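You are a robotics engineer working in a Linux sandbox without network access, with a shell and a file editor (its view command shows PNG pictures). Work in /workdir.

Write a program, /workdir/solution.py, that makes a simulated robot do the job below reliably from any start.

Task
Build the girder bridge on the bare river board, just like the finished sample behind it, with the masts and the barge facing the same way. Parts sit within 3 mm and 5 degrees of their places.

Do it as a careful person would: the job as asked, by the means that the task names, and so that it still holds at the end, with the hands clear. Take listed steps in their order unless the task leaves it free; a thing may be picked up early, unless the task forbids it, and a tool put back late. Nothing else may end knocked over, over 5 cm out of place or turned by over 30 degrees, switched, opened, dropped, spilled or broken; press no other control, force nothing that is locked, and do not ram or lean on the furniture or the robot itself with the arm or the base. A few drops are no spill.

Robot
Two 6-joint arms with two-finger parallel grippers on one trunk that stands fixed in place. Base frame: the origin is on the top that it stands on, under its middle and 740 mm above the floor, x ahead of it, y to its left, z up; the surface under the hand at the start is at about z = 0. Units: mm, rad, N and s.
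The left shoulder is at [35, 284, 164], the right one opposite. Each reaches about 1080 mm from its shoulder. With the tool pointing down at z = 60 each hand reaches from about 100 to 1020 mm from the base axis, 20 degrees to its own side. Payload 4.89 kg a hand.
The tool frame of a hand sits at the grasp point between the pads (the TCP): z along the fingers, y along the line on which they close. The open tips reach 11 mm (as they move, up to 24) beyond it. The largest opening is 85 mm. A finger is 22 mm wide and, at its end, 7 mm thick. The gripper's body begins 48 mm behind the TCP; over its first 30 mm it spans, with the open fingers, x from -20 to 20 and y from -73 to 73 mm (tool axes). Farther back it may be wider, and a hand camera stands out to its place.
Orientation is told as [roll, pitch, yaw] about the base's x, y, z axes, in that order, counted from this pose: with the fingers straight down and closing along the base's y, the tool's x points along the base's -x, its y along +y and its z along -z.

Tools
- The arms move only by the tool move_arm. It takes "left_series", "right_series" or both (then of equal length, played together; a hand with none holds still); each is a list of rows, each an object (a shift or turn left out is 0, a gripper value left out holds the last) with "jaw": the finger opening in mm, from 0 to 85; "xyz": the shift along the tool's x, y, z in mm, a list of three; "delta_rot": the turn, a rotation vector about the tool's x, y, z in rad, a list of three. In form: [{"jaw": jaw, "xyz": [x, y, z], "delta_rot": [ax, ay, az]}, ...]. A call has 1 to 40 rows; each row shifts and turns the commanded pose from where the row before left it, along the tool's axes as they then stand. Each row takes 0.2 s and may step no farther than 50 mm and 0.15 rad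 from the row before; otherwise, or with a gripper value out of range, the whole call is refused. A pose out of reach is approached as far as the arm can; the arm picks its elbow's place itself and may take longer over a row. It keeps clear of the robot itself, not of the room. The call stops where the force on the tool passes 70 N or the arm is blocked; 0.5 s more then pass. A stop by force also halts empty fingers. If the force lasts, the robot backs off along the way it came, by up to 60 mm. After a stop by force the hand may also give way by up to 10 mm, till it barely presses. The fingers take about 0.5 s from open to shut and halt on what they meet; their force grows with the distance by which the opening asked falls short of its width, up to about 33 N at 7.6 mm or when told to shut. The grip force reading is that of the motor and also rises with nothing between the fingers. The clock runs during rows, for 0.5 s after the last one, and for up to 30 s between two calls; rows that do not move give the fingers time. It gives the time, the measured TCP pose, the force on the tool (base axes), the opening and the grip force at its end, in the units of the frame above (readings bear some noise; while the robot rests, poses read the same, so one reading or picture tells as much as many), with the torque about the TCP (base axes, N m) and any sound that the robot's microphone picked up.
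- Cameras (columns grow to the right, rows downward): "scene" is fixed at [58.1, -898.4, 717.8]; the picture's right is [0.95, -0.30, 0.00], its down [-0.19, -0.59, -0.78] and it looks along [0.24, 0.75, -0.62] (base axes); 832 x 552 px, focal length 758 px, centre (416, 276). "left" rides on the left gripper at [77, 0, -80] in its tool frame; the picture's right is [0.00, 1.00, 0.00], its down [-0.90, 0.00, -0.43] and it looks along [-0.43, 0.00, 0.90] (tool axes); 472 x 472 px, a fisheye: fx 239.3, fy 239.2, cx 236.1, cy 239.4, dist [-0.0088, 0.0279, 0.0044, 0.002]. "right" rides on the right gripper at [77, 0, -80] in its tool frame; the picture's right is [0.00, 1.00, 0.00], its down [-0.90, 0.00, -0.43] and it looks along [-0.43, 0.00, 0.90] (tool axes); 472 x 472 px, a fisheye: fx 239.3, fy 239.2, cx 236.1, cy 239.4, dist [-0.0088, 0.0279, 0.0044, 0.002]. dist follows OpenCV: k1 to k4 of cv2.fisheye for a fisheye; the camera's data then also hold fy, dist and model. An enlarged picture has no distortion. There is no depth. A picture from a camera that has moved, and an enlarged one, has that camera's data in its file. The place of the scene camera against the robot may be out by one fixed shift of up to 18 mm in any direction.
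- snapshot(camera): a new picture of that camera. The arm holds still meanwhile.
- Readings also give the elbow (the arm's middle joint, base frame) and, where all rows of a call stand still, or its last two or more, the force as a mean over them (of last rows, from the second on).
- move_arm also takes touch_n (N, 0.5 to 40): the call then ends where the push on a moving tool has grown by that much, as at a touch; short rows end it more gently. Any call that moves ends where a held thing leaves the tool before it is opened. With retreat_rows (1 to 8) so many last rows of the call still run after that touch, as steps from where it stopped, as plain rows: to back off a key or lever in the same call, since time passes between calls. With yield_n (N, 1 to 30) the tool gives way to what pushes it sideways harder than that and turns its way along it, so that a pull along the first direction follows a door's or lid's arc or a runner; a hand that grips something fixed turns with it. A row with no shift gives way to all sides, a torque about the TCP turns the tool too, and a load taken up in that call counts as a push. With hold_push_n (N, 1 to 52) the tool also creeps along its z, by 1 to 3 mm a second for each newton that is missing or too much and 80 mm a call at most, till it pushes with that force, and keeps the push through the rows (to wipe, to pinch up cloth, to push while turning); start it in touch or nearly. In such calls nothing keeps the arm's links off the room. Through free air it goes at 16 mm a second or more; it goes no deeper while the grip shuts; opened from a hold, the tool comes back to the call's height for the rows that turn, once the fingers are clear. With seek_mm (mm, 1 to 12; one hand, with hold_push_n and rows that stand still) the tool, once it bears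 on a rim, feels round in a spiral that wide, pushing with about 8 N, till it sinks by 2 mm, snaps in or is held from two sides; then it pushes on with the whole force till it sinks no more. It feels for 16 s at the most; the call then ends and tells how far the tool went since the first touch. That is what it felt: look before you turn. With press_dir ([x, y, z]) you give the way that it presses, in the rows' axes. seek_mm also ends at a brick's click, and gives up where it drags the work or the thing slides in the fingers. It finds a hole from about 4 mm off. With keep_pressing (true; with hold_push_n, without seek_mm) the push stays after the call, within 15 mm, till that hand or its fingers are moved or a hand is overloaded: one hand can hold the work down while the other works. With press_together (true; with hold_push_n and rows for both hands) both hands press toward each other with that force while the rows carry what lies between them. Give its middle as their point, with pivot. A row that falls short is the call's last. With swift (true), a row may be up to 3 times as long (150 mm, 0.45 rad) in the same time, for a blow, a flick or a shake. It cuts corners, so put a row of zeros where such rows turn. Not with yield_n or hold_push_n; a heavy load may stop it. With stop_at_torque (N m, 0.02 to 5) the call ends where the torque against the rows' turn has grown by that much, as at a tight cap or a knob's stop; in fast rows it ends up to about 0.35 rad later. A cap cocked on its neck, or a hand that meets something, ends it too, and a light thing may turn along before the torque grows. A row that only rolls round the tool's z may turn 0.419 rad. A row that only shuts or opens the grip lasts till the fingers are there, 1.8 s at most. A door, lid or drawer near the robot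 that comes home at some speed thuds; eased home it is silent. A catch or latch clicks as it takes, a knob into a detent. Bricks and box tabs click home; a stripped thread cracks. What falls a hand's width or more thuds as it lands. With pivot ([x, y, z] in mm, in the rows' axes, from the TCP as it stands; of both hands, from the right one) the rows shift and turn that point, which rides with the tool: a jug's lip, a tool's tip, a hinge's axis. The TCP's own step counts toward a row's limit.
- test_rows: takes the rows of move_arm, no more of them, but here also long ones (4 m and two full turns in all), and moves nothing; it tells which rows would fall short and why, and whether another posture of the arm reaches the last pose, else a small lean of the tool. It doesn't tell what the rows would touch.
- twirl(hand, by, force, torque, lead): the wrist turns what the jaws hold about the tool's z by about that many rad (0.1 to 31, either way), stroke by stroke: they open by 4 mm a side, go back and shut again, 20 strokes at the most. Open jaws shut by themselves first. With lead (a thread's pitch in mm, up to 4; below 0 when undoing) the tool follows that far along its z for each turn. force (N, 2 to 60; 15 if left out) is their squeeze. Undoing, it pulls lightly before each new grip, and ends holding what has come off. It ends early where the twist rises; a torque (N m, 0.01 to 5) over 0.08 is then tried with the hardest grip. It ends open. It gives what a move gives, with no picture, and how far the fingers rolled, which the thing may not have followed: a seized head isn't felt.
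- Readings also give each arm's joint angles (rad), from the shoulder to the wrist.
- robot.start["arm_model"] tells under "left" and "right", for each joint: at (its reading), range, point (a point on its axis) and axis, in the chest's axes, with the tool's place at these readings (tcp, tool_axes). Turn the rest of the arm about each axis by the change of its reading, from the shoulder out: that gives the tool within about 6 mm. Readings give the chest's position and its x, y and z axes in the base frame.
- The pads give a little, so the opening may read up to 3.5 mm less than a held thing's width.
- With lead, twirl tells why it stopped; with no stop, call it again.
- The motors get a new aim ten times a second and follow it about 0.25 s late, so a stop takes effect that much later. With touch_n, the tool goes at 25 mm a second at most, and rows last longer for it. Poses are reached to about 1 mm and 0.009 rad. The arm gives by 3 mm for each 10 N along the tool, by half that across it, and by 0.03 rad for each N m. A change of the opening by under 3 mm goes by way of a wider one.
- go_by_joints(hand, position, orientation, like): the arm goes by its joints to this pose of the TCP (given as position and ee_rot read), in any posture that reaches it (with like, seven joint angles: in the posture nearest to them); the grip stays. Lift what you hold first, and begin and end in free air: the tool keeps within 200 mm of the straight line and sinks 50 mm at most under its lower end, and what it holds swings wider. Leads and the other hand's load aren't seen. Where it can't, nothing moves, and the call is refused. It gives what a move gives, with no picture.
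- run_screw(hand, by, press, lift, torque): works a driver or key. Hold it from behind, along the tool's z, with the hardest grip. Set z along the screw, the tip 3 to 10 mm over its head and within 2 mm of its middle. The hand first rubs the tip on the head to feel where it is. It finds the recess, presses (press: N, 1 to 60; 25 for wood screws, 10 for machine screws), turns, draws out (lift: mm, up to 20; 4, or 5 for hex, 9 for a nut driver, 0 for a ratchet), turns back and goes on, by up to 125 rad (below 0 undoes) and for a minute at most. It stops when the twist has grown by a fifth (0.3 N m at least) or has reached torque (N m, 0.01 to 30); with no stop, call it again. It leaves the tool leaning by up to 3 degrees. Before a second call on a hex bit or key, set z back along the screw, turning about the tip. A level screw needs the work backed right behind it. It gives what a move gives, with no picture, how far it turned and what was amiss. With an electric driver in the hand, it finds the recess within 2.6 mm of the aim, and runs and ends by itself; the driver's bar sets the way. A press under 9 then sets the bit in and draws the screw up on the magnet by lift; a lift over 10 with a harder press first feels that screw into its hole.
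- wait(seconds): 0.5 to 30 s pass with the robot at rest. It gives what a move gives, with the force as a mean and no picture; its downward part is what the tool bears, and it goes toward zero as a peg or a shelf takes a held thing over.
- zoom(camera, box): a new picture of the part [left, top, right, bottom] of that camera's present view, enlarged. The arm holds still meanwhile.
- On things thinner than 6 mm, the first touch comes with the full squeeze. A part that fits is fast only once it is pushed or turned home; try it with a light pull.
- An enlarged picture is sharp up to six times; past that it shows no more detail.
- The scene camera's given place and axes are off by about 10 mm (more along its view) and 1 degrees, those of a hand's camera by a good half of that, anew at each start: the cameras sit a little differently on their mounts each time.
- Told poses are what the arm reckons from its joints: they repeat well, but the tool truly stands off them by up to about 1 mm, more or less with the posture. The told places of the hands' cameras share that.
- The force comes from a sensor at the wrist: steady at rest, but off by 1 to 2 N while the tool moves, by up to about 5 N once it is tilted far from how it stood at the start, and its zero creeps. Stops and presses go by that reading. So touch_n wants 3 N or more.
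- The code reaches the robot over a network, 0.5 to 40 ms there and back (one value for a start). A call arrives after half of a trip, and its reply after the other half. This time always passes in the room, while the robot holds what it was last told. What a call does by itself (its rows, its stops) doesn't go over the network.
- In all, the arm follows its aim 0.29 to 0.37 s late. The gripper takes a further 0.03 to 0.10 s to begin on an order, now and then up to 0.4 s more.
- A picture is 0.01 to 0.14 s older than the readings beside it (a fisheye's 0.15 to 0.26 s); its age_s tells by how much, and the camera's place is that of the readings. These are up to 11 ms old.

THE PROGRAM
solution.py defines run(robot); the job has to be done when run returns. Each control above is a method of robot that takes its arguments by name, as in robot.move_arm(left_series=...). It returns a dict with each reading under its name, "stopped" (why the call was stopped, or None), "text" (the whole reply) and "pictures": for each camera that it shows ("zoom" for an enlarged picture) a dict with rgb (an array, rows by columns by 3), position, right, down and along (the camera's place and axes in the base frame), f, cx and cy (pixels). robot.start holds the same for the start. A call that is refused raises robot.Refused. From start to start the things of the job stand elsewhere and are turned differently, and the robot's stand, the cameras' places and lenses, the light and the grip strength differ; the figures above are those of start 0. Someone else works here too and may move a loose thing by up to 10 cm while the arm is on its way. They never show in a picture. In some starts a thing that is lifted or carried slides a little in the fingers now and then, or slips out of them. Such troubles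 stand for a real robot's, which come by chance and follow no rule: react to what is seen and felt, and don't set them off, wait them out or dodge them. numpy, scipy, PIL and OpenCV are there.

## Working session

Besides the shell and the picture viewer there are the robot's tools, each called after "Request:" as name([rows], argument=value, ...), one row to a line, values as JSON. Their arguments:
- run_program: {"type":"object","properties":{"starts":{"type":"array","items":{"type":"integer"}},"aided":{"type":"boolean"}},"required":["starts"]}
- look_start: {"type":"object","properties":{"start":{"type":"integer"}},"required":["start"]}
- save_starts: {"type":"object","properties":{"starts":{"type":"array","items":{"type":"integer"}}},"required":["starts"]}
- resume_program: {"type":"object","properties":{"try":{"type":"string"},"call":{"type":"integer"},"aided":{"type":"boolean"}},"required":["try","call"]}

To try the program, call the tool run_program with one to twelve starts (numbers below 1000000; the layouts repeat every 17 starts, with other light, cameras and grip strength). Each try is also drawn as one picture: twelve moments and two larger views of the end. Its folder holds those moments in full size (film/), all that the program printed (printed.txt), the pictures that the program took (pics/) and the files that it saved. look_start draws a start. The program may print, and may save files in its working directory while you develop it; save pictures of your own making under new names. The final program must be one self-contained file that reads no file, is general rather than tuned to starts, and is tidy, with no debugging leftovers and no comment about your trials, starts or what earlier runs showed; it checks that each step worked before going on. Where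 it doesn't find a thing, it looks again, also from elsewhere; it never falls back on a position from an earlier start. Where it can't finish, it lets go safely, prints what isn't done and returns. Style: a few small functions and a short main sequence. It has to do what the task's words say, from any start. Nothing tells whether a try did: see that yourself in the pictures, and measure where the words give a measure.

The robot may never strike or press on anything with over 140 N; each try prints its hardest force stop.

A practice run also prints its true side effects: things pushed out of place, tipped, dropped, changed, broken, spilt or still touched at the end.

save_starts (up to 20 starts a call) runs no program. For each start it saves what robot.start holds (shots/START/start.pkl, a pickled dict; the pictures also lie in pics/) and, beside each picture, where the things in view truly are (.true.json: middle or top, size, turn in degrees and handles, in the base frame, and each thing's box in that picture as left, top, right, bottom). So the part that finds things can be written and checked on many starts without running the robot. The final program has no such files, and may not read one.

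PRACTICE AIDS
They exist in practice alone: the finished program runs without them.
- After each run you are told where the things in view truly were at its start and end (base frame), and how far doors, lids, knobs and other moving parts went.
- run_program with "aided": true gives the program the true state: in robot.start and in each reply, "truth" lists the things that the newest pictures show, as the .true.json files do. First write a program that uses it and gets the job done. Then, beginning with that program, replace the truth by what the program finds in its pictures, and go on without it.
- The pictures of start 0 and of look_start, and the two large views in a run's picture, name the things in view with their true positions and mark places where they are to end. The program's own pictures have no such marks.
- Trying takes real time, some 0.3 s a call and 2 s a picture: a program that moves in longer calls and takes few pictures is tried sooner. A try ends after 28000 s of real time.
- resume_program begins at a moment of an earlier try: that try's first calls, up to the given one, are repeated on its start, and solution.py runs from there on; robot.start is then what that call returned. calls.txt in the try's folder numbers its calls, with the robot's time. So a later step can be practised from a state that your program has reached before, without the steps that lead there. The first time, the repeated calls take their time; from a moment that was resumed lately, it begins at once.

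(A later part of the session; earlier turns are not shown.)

Request:
run_program(starts=[56,57,58,59,60,61,62,63,64,65,66,67])

```text
start 56: the program ran to its end; ended at 2006 s after 1054 calls; force stops 0; side effects: none; picture: runs/019_start56/film.png
truly, at the start (base frame, mm): stone pier middle [550.0, -207.0, 26.0], turned -119.0 degrees; red barge middle [529.0, -100.0, 10.0], turned -96.0 degrees; stone abutment middle [522.0, -410.0, 31.0], turned 84.0 degrees; track deck middle [459.0, -79.0, 9.0], turned -99.0 degrees; green top brace middle [408.0, -476.0, 5.0], turned -1.0 degrees; catenary mast middle [528.0, 88.0, 43.0], turned 84.0 degrees; green side girder middle [243.0, -303.0, 35.0], turned -104.0 degrees; green side girder middle [401.0, -278.0, 35.0], turned -109.0 degrees; stone abutment middle [649.0, 265.0, 31.0], turned -42.0 degrees; track deck middle [440.0, 150.0, 9.0], turned -92.0 degrees; green top brace middle [477.0, 410.0, 5.0], turned 108.0 degrees; catenary mast middle [521.0, 208.0, 43.0], turned -150.0 degrees; green side girder middle [209.0, 250.0, 35.0], turned -119.0 degrees; green side girder middle [339.0, 322.0, 35.0], turned 90.0 degrees; river board middle [329.0, 0.0, 10.0], turned -90.0 degrees
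truly, at the end (base frame, mm): stone pier middle [335.0, 0.0, 38.0], turned -90.0 degrees; red barge middle [281.0, 64.0, 22.0], turned 90.0 degrees; stone abutment middle [336.0, -160.0, 43.0], turned -90.0 degrees; track deck middle [335.0, -76.0, 65.0], turned -90.0 degrees; green top brace middle [336.0, -76.0, 133.0], turned -89.0 degrees; catenary mast middle [347.0, -170.0, 109.0], turned -90.0 degrees; green side girder middle [366.0, -76.0, 101.0], turned 90.0 degrees; green side girder middle [305.0, -76.0, 101.0], turned -89.0 degrees; stone abutment middle [335.0, 160.0, 43.0], turned 90.0 degrees; track deck middle [335.0, 75.0, 65.0], turned -90.0 degrees; green top brace middle [336.0, 75.0, 133.0], turned 90.0 degrees; catenary mast middle [323.0, 170.0, 109.0], turned 91.0 degrees; green side girder middle [305.0, 75.0, 101.0], turned -90.0 degrees; green side girder middle [366.0, 75.0, 101.0], turned 90.0 degrees
MODE drop
Setback: the pier is no longer there.
Setback: the left arm stopped: forced drop.
Setback: the right arm stopped: forced drop.
The bridge is built.

start 57: the program ran to its end; ended at 2531 s after 1280 calls; force stops 2, the hardest at 109 N; side effects: steeple cab leaflet was pushed out of place; picture: runs/019_start57/film.png
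truly, at the start (base frame, mm): stone pier middle [507.0, -169.0, 26.0], turned -13.0 degrees; red barge middle [483.0, -679.0, 10.0], turned -156.0 degrees; stone abutment middle [141.0, -899.0, 31.0], turned 25.0 degrees; track deck middle [173.0, -722.0, 9.0], turned 76.0 degrees; green top brace middle [596.0, -836.0, 5.0], turned -70.0 degrees; catenary mast middle [557.0, -434.0, 43.0], turned 178.0 degrees; green side girder middle [288.0, -804.0, 35.0], turned -102.0 degrees; green side girder middle [413.0, -826.0, 35.0], turned 76.0 degrees; stone abutment middle [172.0, -210.0, 31.0], turned 103.0 degrees; track deck middle [471.0, -433.0, 9.0], turned -76.0 degrees; green top brace middle [470.0, -76.0, 5.0], turned -4.0 degrees; catenary mast middle [477.0, -300.0, 43.0], turned -142.0 degrees; green side girder middle [250.0, -206.0, 35.0], turned 100.0 degrees; green side girder middle [396.0, -198.0, 35.0], turned 77.0 degrees; black headlamp middle [456.0, 27.0, 10.0], turned 160.0 degrees; black headlamp middle [396.0, 35.0, 10.0], turned -160.0 degrees
truly, at the end (base frame, mm): stone pier middle [335.0, -500.0, 38.0], turned -90.0 degrees; red barge middle [281.0, -436.0, 22.0], turned 90.0 degrees; stone abutment middle [335.0, -660.0, 43.0], turned -90.0 degrees; track deck middle [335.0, -576.0, 65.0], turned 90.0 degrees; green top brace middle [336.0, -425.0, 133.0], turned -90.0 degrees; catenary mast middle [324.0, -330.0, 109.0], turned 89.0 degrees; green side girder middle [306.0, -576.0, 101.0], turned -90.0 degrees; green side girder middle [366.0, -576.0, 101.0], turned 90.0 degrees; stone abutment middle [335.0, -340.0, 43.0], turned 90.0 degrees; track deck middle [336.0, -425.0, 65.0], turned -90.0 degrees; green top brace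 middle [336.0, -576.0, 133.0], turned -90.0 degrees; catenary mast middle [347.0, -670.0, 109.0], turned -90.0 degrees; green side girder middle [305.0, -424.0, 101.0], turned -90.0 degrees; green side girder middle [366.0, -425.0, 101.0], turned 90.0 degrees
MODE drop
Setback: the right arm stopped: forced drop.
Setback: the right arm stopped: forced drop.
Setback: the right arm stopped: forced drop.
Setback: the left arm stopped: stopped in row 26 (left hand): the force on the tool passed its limit at 108 N (the readings are from after the stop); the commanded pose is now the measured one.
Setback: the left arm stopped: stopped in row 26 (left hand): the force on the tool passed its limit at 109 N (the readings are from after the stop); the commanded pose is now the measured one.
Setback: the right arm stopped: forced drop.
Setback: a brace has been moved.
The bridge is built.

start 58: the program ran to its end; ended at 2497 s after 1281 calls; force stops 0; side effects: none; picture: runs/019_start58/film.png
truly, at the start (base frame, mm): stone pier middle [464.0, 335.0, 26.0], turned 47.0 degrees; red barge middle [456.0, -59.0, 10.0], turned -91.0 degrees; stone abutment middle [373.0, -214.0, 31.0], turned 1.0 degrees; track deck middle [345.0, -71.0, 9.0], turned -83.0 degrees; green top brace middle [462.0, -322.0, 5.0], turned 65.0 degrees; catenary mast middle [355.0, 229.0, 43.0], turned -8.0 degrees; green side girder middle [159.0, -269.0, 35.0], turned -73.0 degrees; green side girder middle [274.0, -286.0, 35.0], turned 74.0 degrees; stone abutment middle [371.0, 330.0, 31.0], turned -53.0 degrees; track deck middle [377.0, 100.0, 9.0], turned -94.0 degrees; green top brace middle [401.0, 492.0, 5.0], turned 145.0 degrees; catenary mast middle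 [403.0, 207.0, 43.0], turned -98.0 degrees; green side girder middle [79.0, 259.0, 35.0], turned -35.0 degrees; green side girder middle [232.0, 337.0, 35.0], turned 101.0 degrees; black headlamp middle [356.0, 577.0, 10.0], turned 160.0 degrees; black headlamp middle [296.0, 585.0, 10.0], turned -160.0 degrees
truly, at the end (base frame, mm): stone pier middle [235.0, 50.0, 38.0], turned 90.0 degrees; red barge middle [181.0, 114.0, 22.0], turned 90.0 degrees; stone abutment middle [235.0, -110.0, 43.0], turned -90.0 degrees; track deck middle [235.0, 125.0, 65.0], turned -90.0 degrees; green top brace middle [236.0, -24.0, 133.0], turned 90.0 degrees; catenary mast middle [224.0, 220.0, 109.0], turned 90.0 degrees; green side girder middle [266.0, 125.0, 101.0], turned 89.0 degrees; green side girder middle [205.0, -25.0, 101.0], turned -90.0 degrees; stone abutment middle [235.0, 210.0, 43.0], turned 90.0 degrees; track deck middle [235.0, -25.0, 65.0], turned -90.0 degrees; green top brace middle [236.0, 125.0, 133.0], turned 90.0 degrees; catenary mast middle [246.0, -120.0, 109.0], turned -90.0 degrees; green side girder middle [205.0, 126.0, 101.0], turned -90.0 degrees; green side girder middle [265.0, -25.0, 101.0], turned 90.0 degrees
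truly, parts that move: door turns from 0 (shut) to 100 (open) degrees: 0 at the start, 0 to 0 on the way, 0 at the end
MODE drop
Setback: the right arm stopped: stopped in row 35 (right hand): the held thing left the tool; the commanded pose is now the measured one.
Setback: the left arm stopped: stopped in row 9 (left hand): the held thing left the tool; the commanded pose is now the measured one.
Setback: the left arm stopped: forced drop.
Setback: the left arm stopped: forced drop.
Setback: the left arm stopped: forced drop.
Setback: the left arm stopped: forced drop.
The bridge is built.

start 59: the program ran to its end; ended at 2360 s after 1248 calls; force stops 0; side effects: none; picture: runs/019_start59/film.png
truly, at the start (base frame, mm): stone pier middle [555.0, 4.0, 26.0], turned -162.0 degrees; red barge middle [538.0, -91.0, 10.0], turned -74.0 degrees; stone abutment middle [478.0, -377.0, 31.0], turned -142.0 degrees; track deck middle [467.0, -176.0, 9.0], turned -93.0 degrees; green top brace middle [115.0, -236.0, 5.0], turned 32.0 degrees; catenary mast middle [477.0, 53.0, 43.0], turned -84.0 degrees; green side girder middle [276.0, -323.0, 35.0], turned -89.0 degrees; green side girder middle [328.0, -326.0, 35.0], turned 92.0 degrees; stone abutment middle [618.0, 261.0, 31.0], turned 5.0 degrees; track deck middle [464.0, 256.0, 9.0], turned 93.0 degrees; green top brace middle [582.0, 384.0, 5.0], turned 125.0 degrees; catenary mast middle [543.0, 85.0, 43.0], turned 118.0 degrees; green side girder middle [280.0, 297.0, 35.0], turned -105.0 degrees; green side girder middle [362.0, 318.0, 35.0], turned 105.0 degrees; black headlamp middle [456.0, 527.0, 10.0], turned 160.0 degrees; black headlamp middle [396.0, 535.0, 10.0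], turned -160.0 degrees
truly, at the end (base frame, mm): stone pier middle [335.0, 0.0, 38.0], turned -90.0 degrees; red barge middle [281.0, 65.0, 22.0], turned 90.0 degrees; stone abutment middle [335.0, -160.0, 43.0], turned -90.0 degrees; track deck middle [336.0, -75.0, 65.0], turned -90.0 degrees; green top brace middle [336.0, -75.0, 133.0], turned 90.0 degrees; catenary mast middle [347.0, -170.0, 109.0], turned -90.0 degrees; green side girder middle [366.0, 76.0, 101.0], turned 90.0 degrees; green side girder middle [305.0, 75.0, 101.0], turned -90.0 degrees; stone abutment middle [335.0, 160.0, 43.0], turned 90.0 degrees; track deck middle [335.0, 75.0, 65.0], turned 90.0 degrees; green top brace middle [335.0, 76.0, 133.0], turned 90.0 degrees; catenary mast middle [323.0, 170.0, 109.0], turned 90.0 degrees; green side girder middle [366.0, -75.0, 101.0], turned 90.0 degrees; green side girder middle [306.0, -75.0, 101.0], turned -90.0 degrees
MODE drop
Setback: the right arm stopped: forced drop.
Setback: the left arm stopped: forced drop.
Setback: the barge is no longer there.
Setback: the fingers missed the barge.
Setback: a girder has been moved.
Setback: the left arm stopped: forced drop.
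The bridge is built.

start 60: the program ran to its end; ended at 2592 s after 1346 calls; force stops 0; side effects: none; picture: runs/019_start60/film.png
truly, at the start (base frame, mm): stone pier middle [212.0, -8.0, 26.0], turned 14.0 degrees; red barge middle [548.0, -161.0, 10.0], turned 102.0 degrees; stone abutment middle [465.0, 12.0, 31.0], turned -150.0 degrees; track deck middle [565.0, -289.0, 9.0], turned -79.0 degrees; green top brace middle [433.0, -297.0, 5.0], turned -140.0 degrees; catenary mast middle [547.0, -27.0, 43.0], turned -20.0 degrees; green side girder middle [211.0, -309.0, 35.0], turned -88.0 degrees; green side girder middle [331.0, -342.0, 35.0], turned 95.0 degrees; stone abutment middle [533.0, 291.0, 31.0], turned -107.0 degrees; track deck middle [185.0, 170.0, 9.0], turned 85.0 degrees; green top brace middle [393.0, 428.0, 5.0], turned 109.0 degrees; catenary mast middle [511.0, 86.0, 43.0], turned 116.0 degrees; green side girder middle [293.0, 315.0, 35.0], turned -109.0 degrees; green side girder middle [390.0, 285.0, 35.0], turned -117.0 degrees; river board middle [329.0, 0.0, 10.0], turned -90.0 degrees
truly, at the end (base frame, mm): stone pier middle [335.0, 0.0, 38.0], turned -90.0 degrees; red barge middle [281.0, 65.0, 22.0], turned 90.0 degrees; stone abutment middle [335.0, -160.0, 43.0], turned -90.0 degrees; track deck middle [335.0, 75.0, 65.0], turned -90.0 degrees; green top brace middle [335.0, -75.0, 133.0], turned -90.0 degrees; catenary mast middle [347.0, -170.0, 109.0], turned -90.0 degrees; green side girder middle [366.0, 75.0, 101.0], turned 90.0 degrees; green side girder middle [365.0, -76.0, 101.0], turned 90.0 degrees; stone abutment middle [335.0, 160.0, 43.0], turned 90.0 degrees;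 track deck middle [335.0, -75.0, 65.0], turned 90.0 degrees; green top brace middle [336.0, 75.0, 133.0], turned 90.0 degrees; catenary mast middle [323.0, 170.0, 109.0], turned 90.0 degrees; green side girder middle [305.0, -75.0, 101.0], turned -90.0 degrees; green side girder middle [305.0, 76.0, 101.0], turned -90.0 degrees
MODE drop
Setback: the right arm stopped: stopped in row 15 (right hand): the held thing left the tool; the commanded pose is now the measured one.
Setback: the right arm stopped: forced drop.
Setback: the right arm stopped: forced drop.
Setback: the left arm stopped: stopped in row 20 (left hand): the held thing left the tool; the commanded pose is now the measured one.
Setback: the right arm stopped: forced drop.
Setback: the left arm stopped: forced drop.
The bridge is built.

start 61: the program ran to its end; ended at 2274 s after 1151 calls; force stops 0; side effects: none; picture: runs/019_start61/film.png
truly, at the start (base frame, mm): stone pier middle [189.0, 90.0, 26.0], turned 92.0 degrees; red barge middle [508.0, 3.0, 10.0], turned -98.0 degrees; stone abutment middle [485.0, -202.0, 31.0], turned -73.0 degrees; track deck middle [441.0, -70.0, 9.0], turned -96.0 degrees; green top brace middle [477.0, -342.0, 5.0], turned 152.0 degrees; catenary mast middle [441.0, 155.0, 43.0], turned -57.0 degrees; green side girder middle [240.0, -242.0, 35.0], turned -127.0 degrees; green side girder middle [336.0, -186.0, 35.0], turned 86.0 degrees; stone abutment middle [167.0, 160.0, 31.0], turned -130.0 degrees; track deck middle [546.0, 408.0, 9.0], turned 24.0 degrees; green top brace middle [314.0, 506.0, 5.0], turned 87.0 degrees; catenary mast middle [438.0, 209.0, 43.0], turned 70.0 degrees; green side girder middle [189.0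, 376.0, 35.0], turned -120.0 degrees; green side girder middle [401.0, 384.0, 35.0], turned 77.0 degrees; black headlamp middle [456.0, 627.0, 10.0], turned 160.0 degrees; grey cab roof middle [480.0, 705.0, 14.0], turned -95.0 degrees
truly, at the end (base frame, mm): stone pier middle [335.0, 100.0, 38.0], turned 91.0 degrees; red barge middle [281.0, 164.0, 22.0], turned 90.0 degrees; stone abutment middle [336.0, -60.0, 43.0], turned -90.0 degrees; track deck middle [335.0, 175.0, 65.0], turned -90.0 degrees; green top brace middle [477.0, -342.0, 5.0], turned 152.0 degrees; catenary mast middle [441.0, 155.0, 43.0], turned -57.0 degrees; stone abutment middle [335.0, 260.0, 43.0], turned 90.0 degrees; track deck middle [335.0, 24.0, 65.0], turned 90.0 degrees; green top brace middle [314.0, 506.0, 5.0], turned 87.0 degrees; catenary mast middle [438.0, 209.0, 43.0], turned 70.0 degrees; green side girder middle [189.0, 376.0, 35.0], turned -120.0 degrees; green side girder middle [365.0, 175.0, 101.0], turned 90.0 degrees
truly, parts that move: door turns from 0 (shut) to 100 (open) degrees: 0 at the start, 0 to 0 on the way, 0 at the end
MODE drop
Setback: the left arm stopped: forced drop.
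Setback: the right hand does not get to the girder.
Setback: the right hand does not get to the girder.
Setback: the right hand does not get to the girder.
Setback: the right hand does not get to the girder.
Setback: the right hand does not get to the girder.
Setback: the right hand does not get to the girder.
Setback: the right hand does not get to the girder.
Setback: the right hand does not get to the girder.
Setback: the right hand does not get to the girder.
Not in place: girder, brace, brace, mast, mast.

start 62: the program ran to its end; ended at 2014 s after 1097 calls; force stops 0; side effects: none; picture: runs/019_start62/film.png
truly, at the start (base frame, mm): stone pier middle [520.0, -172.0, 26.0], turned 1.0 degrees; red barge middle [474.0, -42.0, 10.0], turned -49.0 degrees; stone abutment middle [415.0, -195.0, 31.0], turned -95.0 degrees; track deck middle [396.0, -76.0, 9.0], turned -85.0 degrees; green top brace middle [134.0, -220.0, 5.0], turned 108.0 degrees; catenary mast middle [410.0, 278.0, 43.0], turned 154.0 degrees; green side girder middle [231.0, -292.0, 35.0], turned -95.0 degrees; green side girder middle [311.0, -242.0, 35.0], turned 93.0 degrees; stone abutment middle [479.0, 313.0, 31.0], turned -17.0 degrees; track deck middle [406.0, 113.0, 9.0], turned 73.0 degrees; green top brace middle [77.0, 238.0, 5.0], turned -57.0 degrees; catenary mast middle [447.0, 228.0, 43.0], turned -91.0 degrees; green side girder middle [248.0, 332.0, 35.0], turned -99.0 degrees; green side girder middle [333.0, 399.0, 35.0], turned 108.0 degrees; river board middle [279.0, 50.0, 10.0], turned -90.0 degrees
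truly, at the end (base frame, mm): stone pier middle [285.0, 50.0, 38.0], turned 90.0 degrees; red barge middle [231.0, 115.0, 22.0], turned 90.0 degrees; stone abutment middle [285.0, -110.0, 43.0], turned -90.0 degrees; track deck middle [285.0, 126.0, 65.0], turned -90.0 degrees; green top brace middle [285.0, -26.0, 133.0], turned 90.0 degrees; catenary mast middle [274.0, 220.0, 109.0], turned 90.0 degrees; green side girder middle [255.0, 126.0, 101.0], turned -90.0 degrees; green side girder middle [255.0, -26.0, 101.0], turned -90.0 degrees; stone abutment middle [285.0, 210.0, 43.0], turned 90.0 degrees; track deck middle [285.0, -26.0, 65.0], turned 90.0 degrees; green top brace middle [286.0, 125.0, 133.0], turned -90.0 degrees; catenary mast middle [297.0, -120.0, 109.0], turned -90.0 degrees; green side girder middle [315.0, -26.0, 101.0], turned 90.0 degrees; green side girder middle [316.0, 125.0, 101.0], turned 90.0 degrees
MODE drop
Setback: the right arm stopped: forced drop.
Setback: the barge is no longer there.
Setback: the right arm stopped: stopped in row 20 (right hand): the held thing left the tool; the commanded pose is now the measured one.
Setback: the left arm falls short.
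The bridge is built.

start 63: the program ran to its end; ended at 2466 s after 1191 calls; force stops 0; side effects: none; picture: runs/019_start63/film.png
truly, at the start (base frame, mm): stone pier middle [465.0, 251.0, 26.0], turned 157.0 degrees; red barge middle [542.0, -158.0, 10.0], turned -36.0 degrees; stone abutment middle [481.0, -2.0, 31.0], turned 172.0 degrees; track deck middle [443.0, -128.0, 9.0], turned -94.0 degrees; green top brace middle [546.0, -274.0, 5.0], turned -52.0 degrees; catenary mast middle [549.0, 90.0, 43.0], turned -54.0 degrees; green side girder middle [199.0, -230.0, 35.0], turned 63.0 degrees; green side girder middle [397.0, -298.0, 35.0], turned 129.0 degrees; stone abutment middle [562.0, 287.0, 31.0], turned 26.0 degrees; track deck middle [455.0, 125.0, 9.0], turned -92.0 degrees; green top brace middle [551.0, 415.0, 5.0], turned 13.0 degrees; catenary mast middle [538.0, 196.0, 43.0], turned -96.0 degrees; green side girder middle [253.0, 297.0, 35.0], turned -130.0 degrees; green side girder middle [385.0, 327.0, 35.0], turned 71.0 degrees; black headlamp middle [455.0, 527.0, 10.0], turned 160.0 degrees; grey cab roof middle [480.0, 605.0, 14.0], turned -95.0 degrees
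truly, at the end (base frame, mm): stone pier middle [335.0, 0.0, 38.0], turned 90.0 degrees; red barge middle [281.0, 65.0, 22.0], turned 90.0 degrees; stone abutment middle [335.0, -160.0, 43.0], turned -90.0 degrees; track deck middle [336.0, 76.0, 65.0], turned -90.0 degrees; green top brace middle [546.0, -274.0, 5.0], turned -52.0 degrees; catenary mast middle [549.0, 90.0, 43.0], turned -54.0 degrees; green side girder middle [305.0, -75.0, 101.0], turned -90.0 degrees; green side girder middle [421.0, -95.0, 9.0], turned 90.0 degrees; stone abutment middle [335.0, 160.0, 43.0], turned 90.0 degrees; track deck middle [336.0, -75.0, 65.0], turned -90.0 degrees; green top brace middle [551.0, 415.0, 5.0], turned 13.0 degrees; catenary mast middle [538.0, 196.0, 43.0], turned -96.0 degrees; green side girder middle [253.0, 297.0, 35.0], turned -130.0 degrees; green side girder middle [385.0, 327.0, 35.0], turned 71.0 degrees; river board middle [329.0, 0.0, 10.0], turned -90.0 degrees
MODE drop
Setback: the left arm stopped: forced drop.
Setback: the left arm stopped: forced drop.
Setback: the left arm stopped: forced drop.
dev time limit

start 64: the program ran to its end; ended at 2221 s after 1181 calls; force stops 0; side effects: none; picture: runs/019_start64/film.png
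truly, at the start (base frame, mm): stone pier middle [537.0, -165.0, 26.0], turned -103.0 degrees; red barge middle [550.0, -257.0, 10.0], turned -105.0 degrees; stone abutment middle [446.0, -410.0, 31.0], turned -170.0 degrees; track deck middle [443.0, -254.0, 9.0], turned -88.0 degrees; green top brace middle [539.0, -417.0, 5.0], turned 78.0 degrees; catenary mast middle [553.0, -72.0, 43.0], turned -62.0 degrees; green side girder middle [278.0, -413.0, 35.0], turned -64.0 degrees; green side girder middle [374.0, -396.0, 35.0], turned 80.0 degrees; stone abutment middle [525.0, 168.0, 31.0], turned 15.0 degrees; track deck middle [457.0, 4.0, 9.0], turned -86.0 degrees; green top brace middle [514.0, 348.0, 5.0], turned -26.0 degrees; catenary mast middle [455.0, 188.0, 43.0], turned -119.0 degrees; green side girder middle [198.0, 197.0, 35.0], turned -87.0 degrees; green side girder middle [297.0, 202.0, 35.0], turned 106.0 degrees; river board middle [329.0, -100.0, 10.0], turned -90.0 degrees
truly, at the end (base frame, mm): stone pier middle [335.0, -100.0, 38.0], turned -90.0 degrees; red barge middle [281.0, -36.0, 22.0], turned 90.0 degrees; stone abutment middle [335.0, -260.0, 43.0], turned -90.0 degrees; track deck middle [336.0, -24.0, 65.0], turned -90.0 degrees; green top brace middle [336.0, -24.0, 133.0], turned 90.0 degrees; catenary mast middle [347.0, -270.0, 109.0], turned -90.0 degrees; green side girder middle [306.0, -25.0, 101.0], turned -90.0 degrees; green side girder middle [305.0, -174.0, 101.0], turned -90.0 degrees; stone abutment middle [335.0, 60.0, 43.0], turned 90.0 degrees; track deck middle [336.0, -175.0, 65.0], turned -90.0 degrees; green top brace middle [336.0, -174.0, 133.0], turned -90.0 degrees; catenary mast middle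 [323.0, 70.0, 109.0], turned 91.0 degrees; green side girder middle [366.0, -25.0, 101.0], turned 90.0 degrees; green side girder middle [366.0, -174.0, 101.0], turned 90.0 degrees
MODE drop
Setback: the girder faces another way than it seemed to.
Setback: the right arm stopped: forced drop.
Setback: the right arm stopped: forced drop.
Setback: the right arm stopped: forced drop.
Setback: the right arm stopped: forced drop.
The bridge is built.

start 65: the program ran to its end; ended at 2413 s after 1232 calls; force stops 0; side effects: none; picture: runs/019_start65/film.png
truly, at the start (base frame, mm): stone pier middle [350.0, 149.0, 26.0], turned -7.0 degrees; red barge middle [442.0, -151.0, 10.0], turned -27.0 degrees; stone abutment middle [367.0, -57.0, 31.0], turned 64.0 degrees; track deck middle [449.0, -256.0, 9.0], turned -18.0 degrees; green top brace middle [309.0, -458.0, 5.0], turned 90.0 degrees; catenary mast middle [372.0, 29.0, 43.0], turned -84.0 degrees; green side girder middle [181.0, -310.0, 35.0], turned -84.0 degrees; green side girder middle [266.0, -308.0, 35.0], turned 63.0 degrees; stone abutment middle [253.0, 449.0, 31.0], turned 134.0 degrees; track deck middle [416.0, 267.0, 9.0], turned 4.0 degrees; green top brace middle [373.0, 384.0, 5.0], turned -121.0 degrees; catenary mast middle [411.0, 122.0, 43.0], turned -12.0 degrees; green side girder middle [98.0, 238.0, 35.0], turned -111.0 degrees; green side girder middle [280.0, 309.0, 35.0], turned 91.0 degrees; black headlamp middle [356.0, 527.0, 10.0], turned 160.0 degrees
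truly, at the end (base frame, mm): stone pier middle [235.0, 0.0, 38.0], turned -90.0 degrees; red barge middle [181.0, 65.0, 22.0], turned 90.0 degrees; stone abutment middle [235.0, -160.0, 43.0], turned -90.0 degrees; track deck middle [235.0, -75.0, 65.0], turned -90.0 degrees; green top brace middle [236.0, 76.0, 133.0], turned 91.0 degrees; catenary mast middle [247.0, -170.0, 109.0], turned -90.0 degrees; green side girder middle [205.0, 76.0, 101.0], turned -90.0 degrees; green side girder middle [266.0, 76.0, 101.0], turned 91.0 degrees; stone abutment middle [235.0, 160.0, 43.0], turned 90.0 degrees; track deck middle [235.0, 76.0, 65.0], turned 90.0 degrees; green top brace middle [236.0, -76.0, 133.0], turned -90.0 degrees; catenary mast middle [223.0, 170.0, 109.0], turned 90.0 degrees; green side girder middle [205.0, -75.0, 101.0], turned -90.0 degrees; green side girder middle [266.0, -76.0, 101.0], turned 90.0 degrees
MODE drop
Setback: the right arm stopped: forced drop.
Setback: the deck is no longer there.
Setback: the right arm stopped: forced drop.
Setback: the right arm stopped: forced drop.
Setback: the left arm stopped: forced drop.
The bridge is built.

start 66: the program ran to its end; ended at 2234 s after 1111 calls; force stops 0; side effects: none; picture: runs/019_start66/film.png
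truly, at the start (base frame, mm): stone pier middle [537.0, -16.0, 26.0], turned -12.0 degrees; red barge middle [553.0, -111.0, 10.0], turned -99.0 degrees; stone abutment middle [134.0, -212.0, 31.0], turned -102.0 degrees; track deck middle [467.0, -114.0, 9.0], turned -92.0 degrees; green top brace middle [647.0, -288.0, 5.0], turned -91.0 degrees; catenary mast middle [535.0, 135.0, 43.0], turned -38.0 degrees; green side girder middle [290.0, -342.0, 35.0], turned -61.0 degrees; green side girder middle [418.0, -288.0, 35.0], turned 122.0 degrees; stone abutment middle [292.0, 447.0, 31.0], turned 132.0 degrees; track deck middle [508.0, 341.0, 9.0], turned 111.0 degrees; green top brace middle [189.0, 290.0, 5.0], turned -8.0 degrees; catenary mast middle [485.0, 79.0, 43.0], turned -160.0 degrees; green side girder middle [304.0, 285.0, 35.0], turned -75.0 degrees; green side girder middle [383.0, 333.0, 35.0], turned 104.0 degrees; river board middle [329.0, 0.0, 10.0], turned -90.0 degrees; black headlamp middle [456.0, 527.0, 10.0], turned 160.0 degrees
truly, at the end (base frame, mm): stone pier middle [335.0, 0.0, 38.0], turned -90.0 degrees; red barge middle [281.0, 64.0, 22.0], turned 91.0 degrees; stone abutment middle [335.0, -160.0, 43.0], turned -90.0 degrees; track deck middle [335.0, 76.0, 65.0], turned -90.0 degrees; green top brace middle [647.0, -288.0, 5.0], turned -91.0 degrees; catenary mast middle [535.0, 135.0, 43.0], turned -38.0 degrees; green side girder middle [305.0, -76.0, 101.0], turned -90.0 degrees; green side girder middle [365.0, -76.0, 101.0], turned 90.0 degrees; stone abutment middle [335.0, 160.0, 43.0], turned 90.0 degrees; track deck middle [335.0, -76.0, 65.0], turned 90.0 degrees; green top brace middle [260.0, 36.0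, 22.0], turned -92.0 degrees; catenary mast middle [485.0, 79.0, 43.0], turned -160.0 degrees; green side girder middle [366.0, 76.0, 101.0], turned 90.0 degrees; green side girder middle [305.0, 76.0, 101.0], turned -90.0 degrees
MODE drop
Setback: the barge is no longer there.
Setback: the left arm stopped: forced drop.
Setback: the left arm stopped: forced drop.
Setback: the right arm stopped: forced drop.
Setback: the fingers do not get at the brace.
Setback: the fingers do not get at the brace.
Setback: the fingers do not get at the brace.
Setback: the fingers do not get at the brace.
Setback: the fingers do not get at the brace.
Setback: the fingers do not get at the brace.
Setback: the fingers do not get at the brace.
Setback: the fingers do not get at the brace.
Not in place: brace, brace, mast, mast.

start 67: the program ran to its end; ended at 2338 s after 1129 calls; force stops 0; side effects: none; picture: runs/019_start67/film.png
truly, at the start (base frame, mm): stone pier middle [176.0, 162.0, 26.0], turned -57.0 degrees; red barge middle [544.0, -20.0, 10.0], turned -64.0 degrees; stone abutment middle [498.0, -448.0, 31.0], turned -127.0 degrees; track deck middle [457.0, -61.0, 9.0], turned -83.0 degrees; green top brace middle [462.0, -233.0, 5.0], turned -87.0 degrees; catenary mast middle [463.0, 146.0, 43.0], turned 67.0 degrees; green side girder middle [179.0, -321.0, 35.0], turned -83.0 degrees; green side girder middle [350.0, -357.0, 35.0], turned -100.0 degrees; stone abutment middle [215.0, 349.0, 31.0], turned -36.0 degrees; track deck middle [556.0, 293.0, 9.0], turned 28.0 degrees; green top brace middle [541.0, 449.0, 5.0], turned -142.0 degrees; catenary mast middle [528.0, 116.0, 43.0], turned -129.0 degrees; green side girder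 middle [315.0, 333.0, 35.0], turned -95.0 degrees; green side girder middle [395.0, 334.0, 35.0], turned 82.0 degrees; black headlamp middle [456.0, 527.0, 10.0], turned 160.0 degrees; black headlamp middle [396.0, 535.0, 10.0], turned -160.0 degrees
truly, at the end (base frame, mm): stone pier middle [450.0, -41.0, 26.0], turned -89.0 degrees; red barge middle [209.0, 122.0, 10.0], turned 120.0 degrees; stone abutment middle [450.0, -400.0, 31.0], turned -60.0 degrees; track deck middle [388.0, -285.0, 9.0], turned 80.0 degrees; green top brace middle [490.0, -200.0, 5.0], turned 0.0 degrees; catenary mast middle [443.0, 84.0, 43.0], turned -120.0 degrees; stone abutment middle [215.0, 349.0, 31.0], turned -36.0 degrees; track deck middle [556.0, 293.0, 9.0], turned 28.0 degrees; green top brace middle [541.0, 449.0, 5.0], turned -142.0 degrees; catenary mast middle [528.0, 116.0, 43.0], turned -129.0 degrees; green side girder middle [173.0, 195.0, 35.0], turned 30.0 degrees; green side girder middle [395.0, 334.0, 35.0], turned 82.0 degrees
MODE tip
Setback: forced tip.
Setback: forced tip.
Setback: forced tip.
Setback: forced tip.
Setback: forced tip.
Setback: forced tip.
Setback: forced tip.
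Setback: forced tip.
Not in place: pier, abutment, abutment, barge, deck, deck, girder, girder, girder, girder, brace, brace, mast, mast.
```

```bash
cd /workdir; grep -n "limit at 10" -B14 -A4 runs/019_start57/log.txt | grep -v "check\|tumbled" | cut -c1-330 | head -60
```

```text
337-[c745 v187 2031s]   locate girder (310.5,-407.7,187.4,86.4 up [-0.03 -0.   -1.  ]) 0.28 -0 (228.9,-419.6,11.7,-128.7 up [-0.1  -0.92  0.38]) 0.88 527 (227.4,-417.9,21.0,50.7 up [0.03 0.99 0.12]) 0.58 48 (226.9,-428.8,72.0,-141.7 up [ 0.04 -0.02 -1.  ]) 0.48 -0
339-[c745 v187 2038s] pick girder left (228.9,-419.6,11.7,-128.7 up [-0.1  -0.92  0.38]) cost 3.57 lean 0.39
340-[c750 v187 2059s]   >> test left hand would fall short: row 16 (row 16: joint 3 at its end (1 is at the shoulder); short by 32.0 mm and 0.052 rad; another posture of the arm reaches the last pose)
341:[c753 v187 2068s]   >> stopped in row 26 (left hand): the force on the tool passed its limit at 108 N (the readings are from after the stop); the commanded pose is now the measured one 1437.6
342:[c753 v187 2068s] TROUBLE the left arm stopped: stopped in row 26 (left hand): the force on the tool passed its limit at 108 N (the readings are from after the stop); the commanded pose is now the measured one
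343-[c793 v195 2153s]   bridge (329.4,-500.1,-0.4,-90.0) 0.87
353-[c793 v195 2158s] pick girder left (228.9,-419.6,11.7,-128.7 up [-0.1  -0.92  0.38]) cost 3.57 lean 0.39
354-[c799 v195 2177s]   >> test left hand would fall short: row 16 (row 16: joint 3 at its end (1 is at the shoulder); short by 42.0 mm and 0.07 rad; another posture of the arm reaches the last pose)
355:[c802 v195 2189s]   >> stopped in row 26 (left hand): the force on the tool passed its limit at 109 N (the readings are from after the stop); the commanded pose is now the measured one 1570.1
356:[c802 v195 2189s] TROUBLE the left arm stopped: stopped in row 26 (left hand): the force on the tool passed its limit at 109 N (the readings are from after the stop); the commanded pose is now the measured one
357-[c842 v203 2299s]   bridge (329.3,-500.0,-0.6,-89.9) 0.86
```

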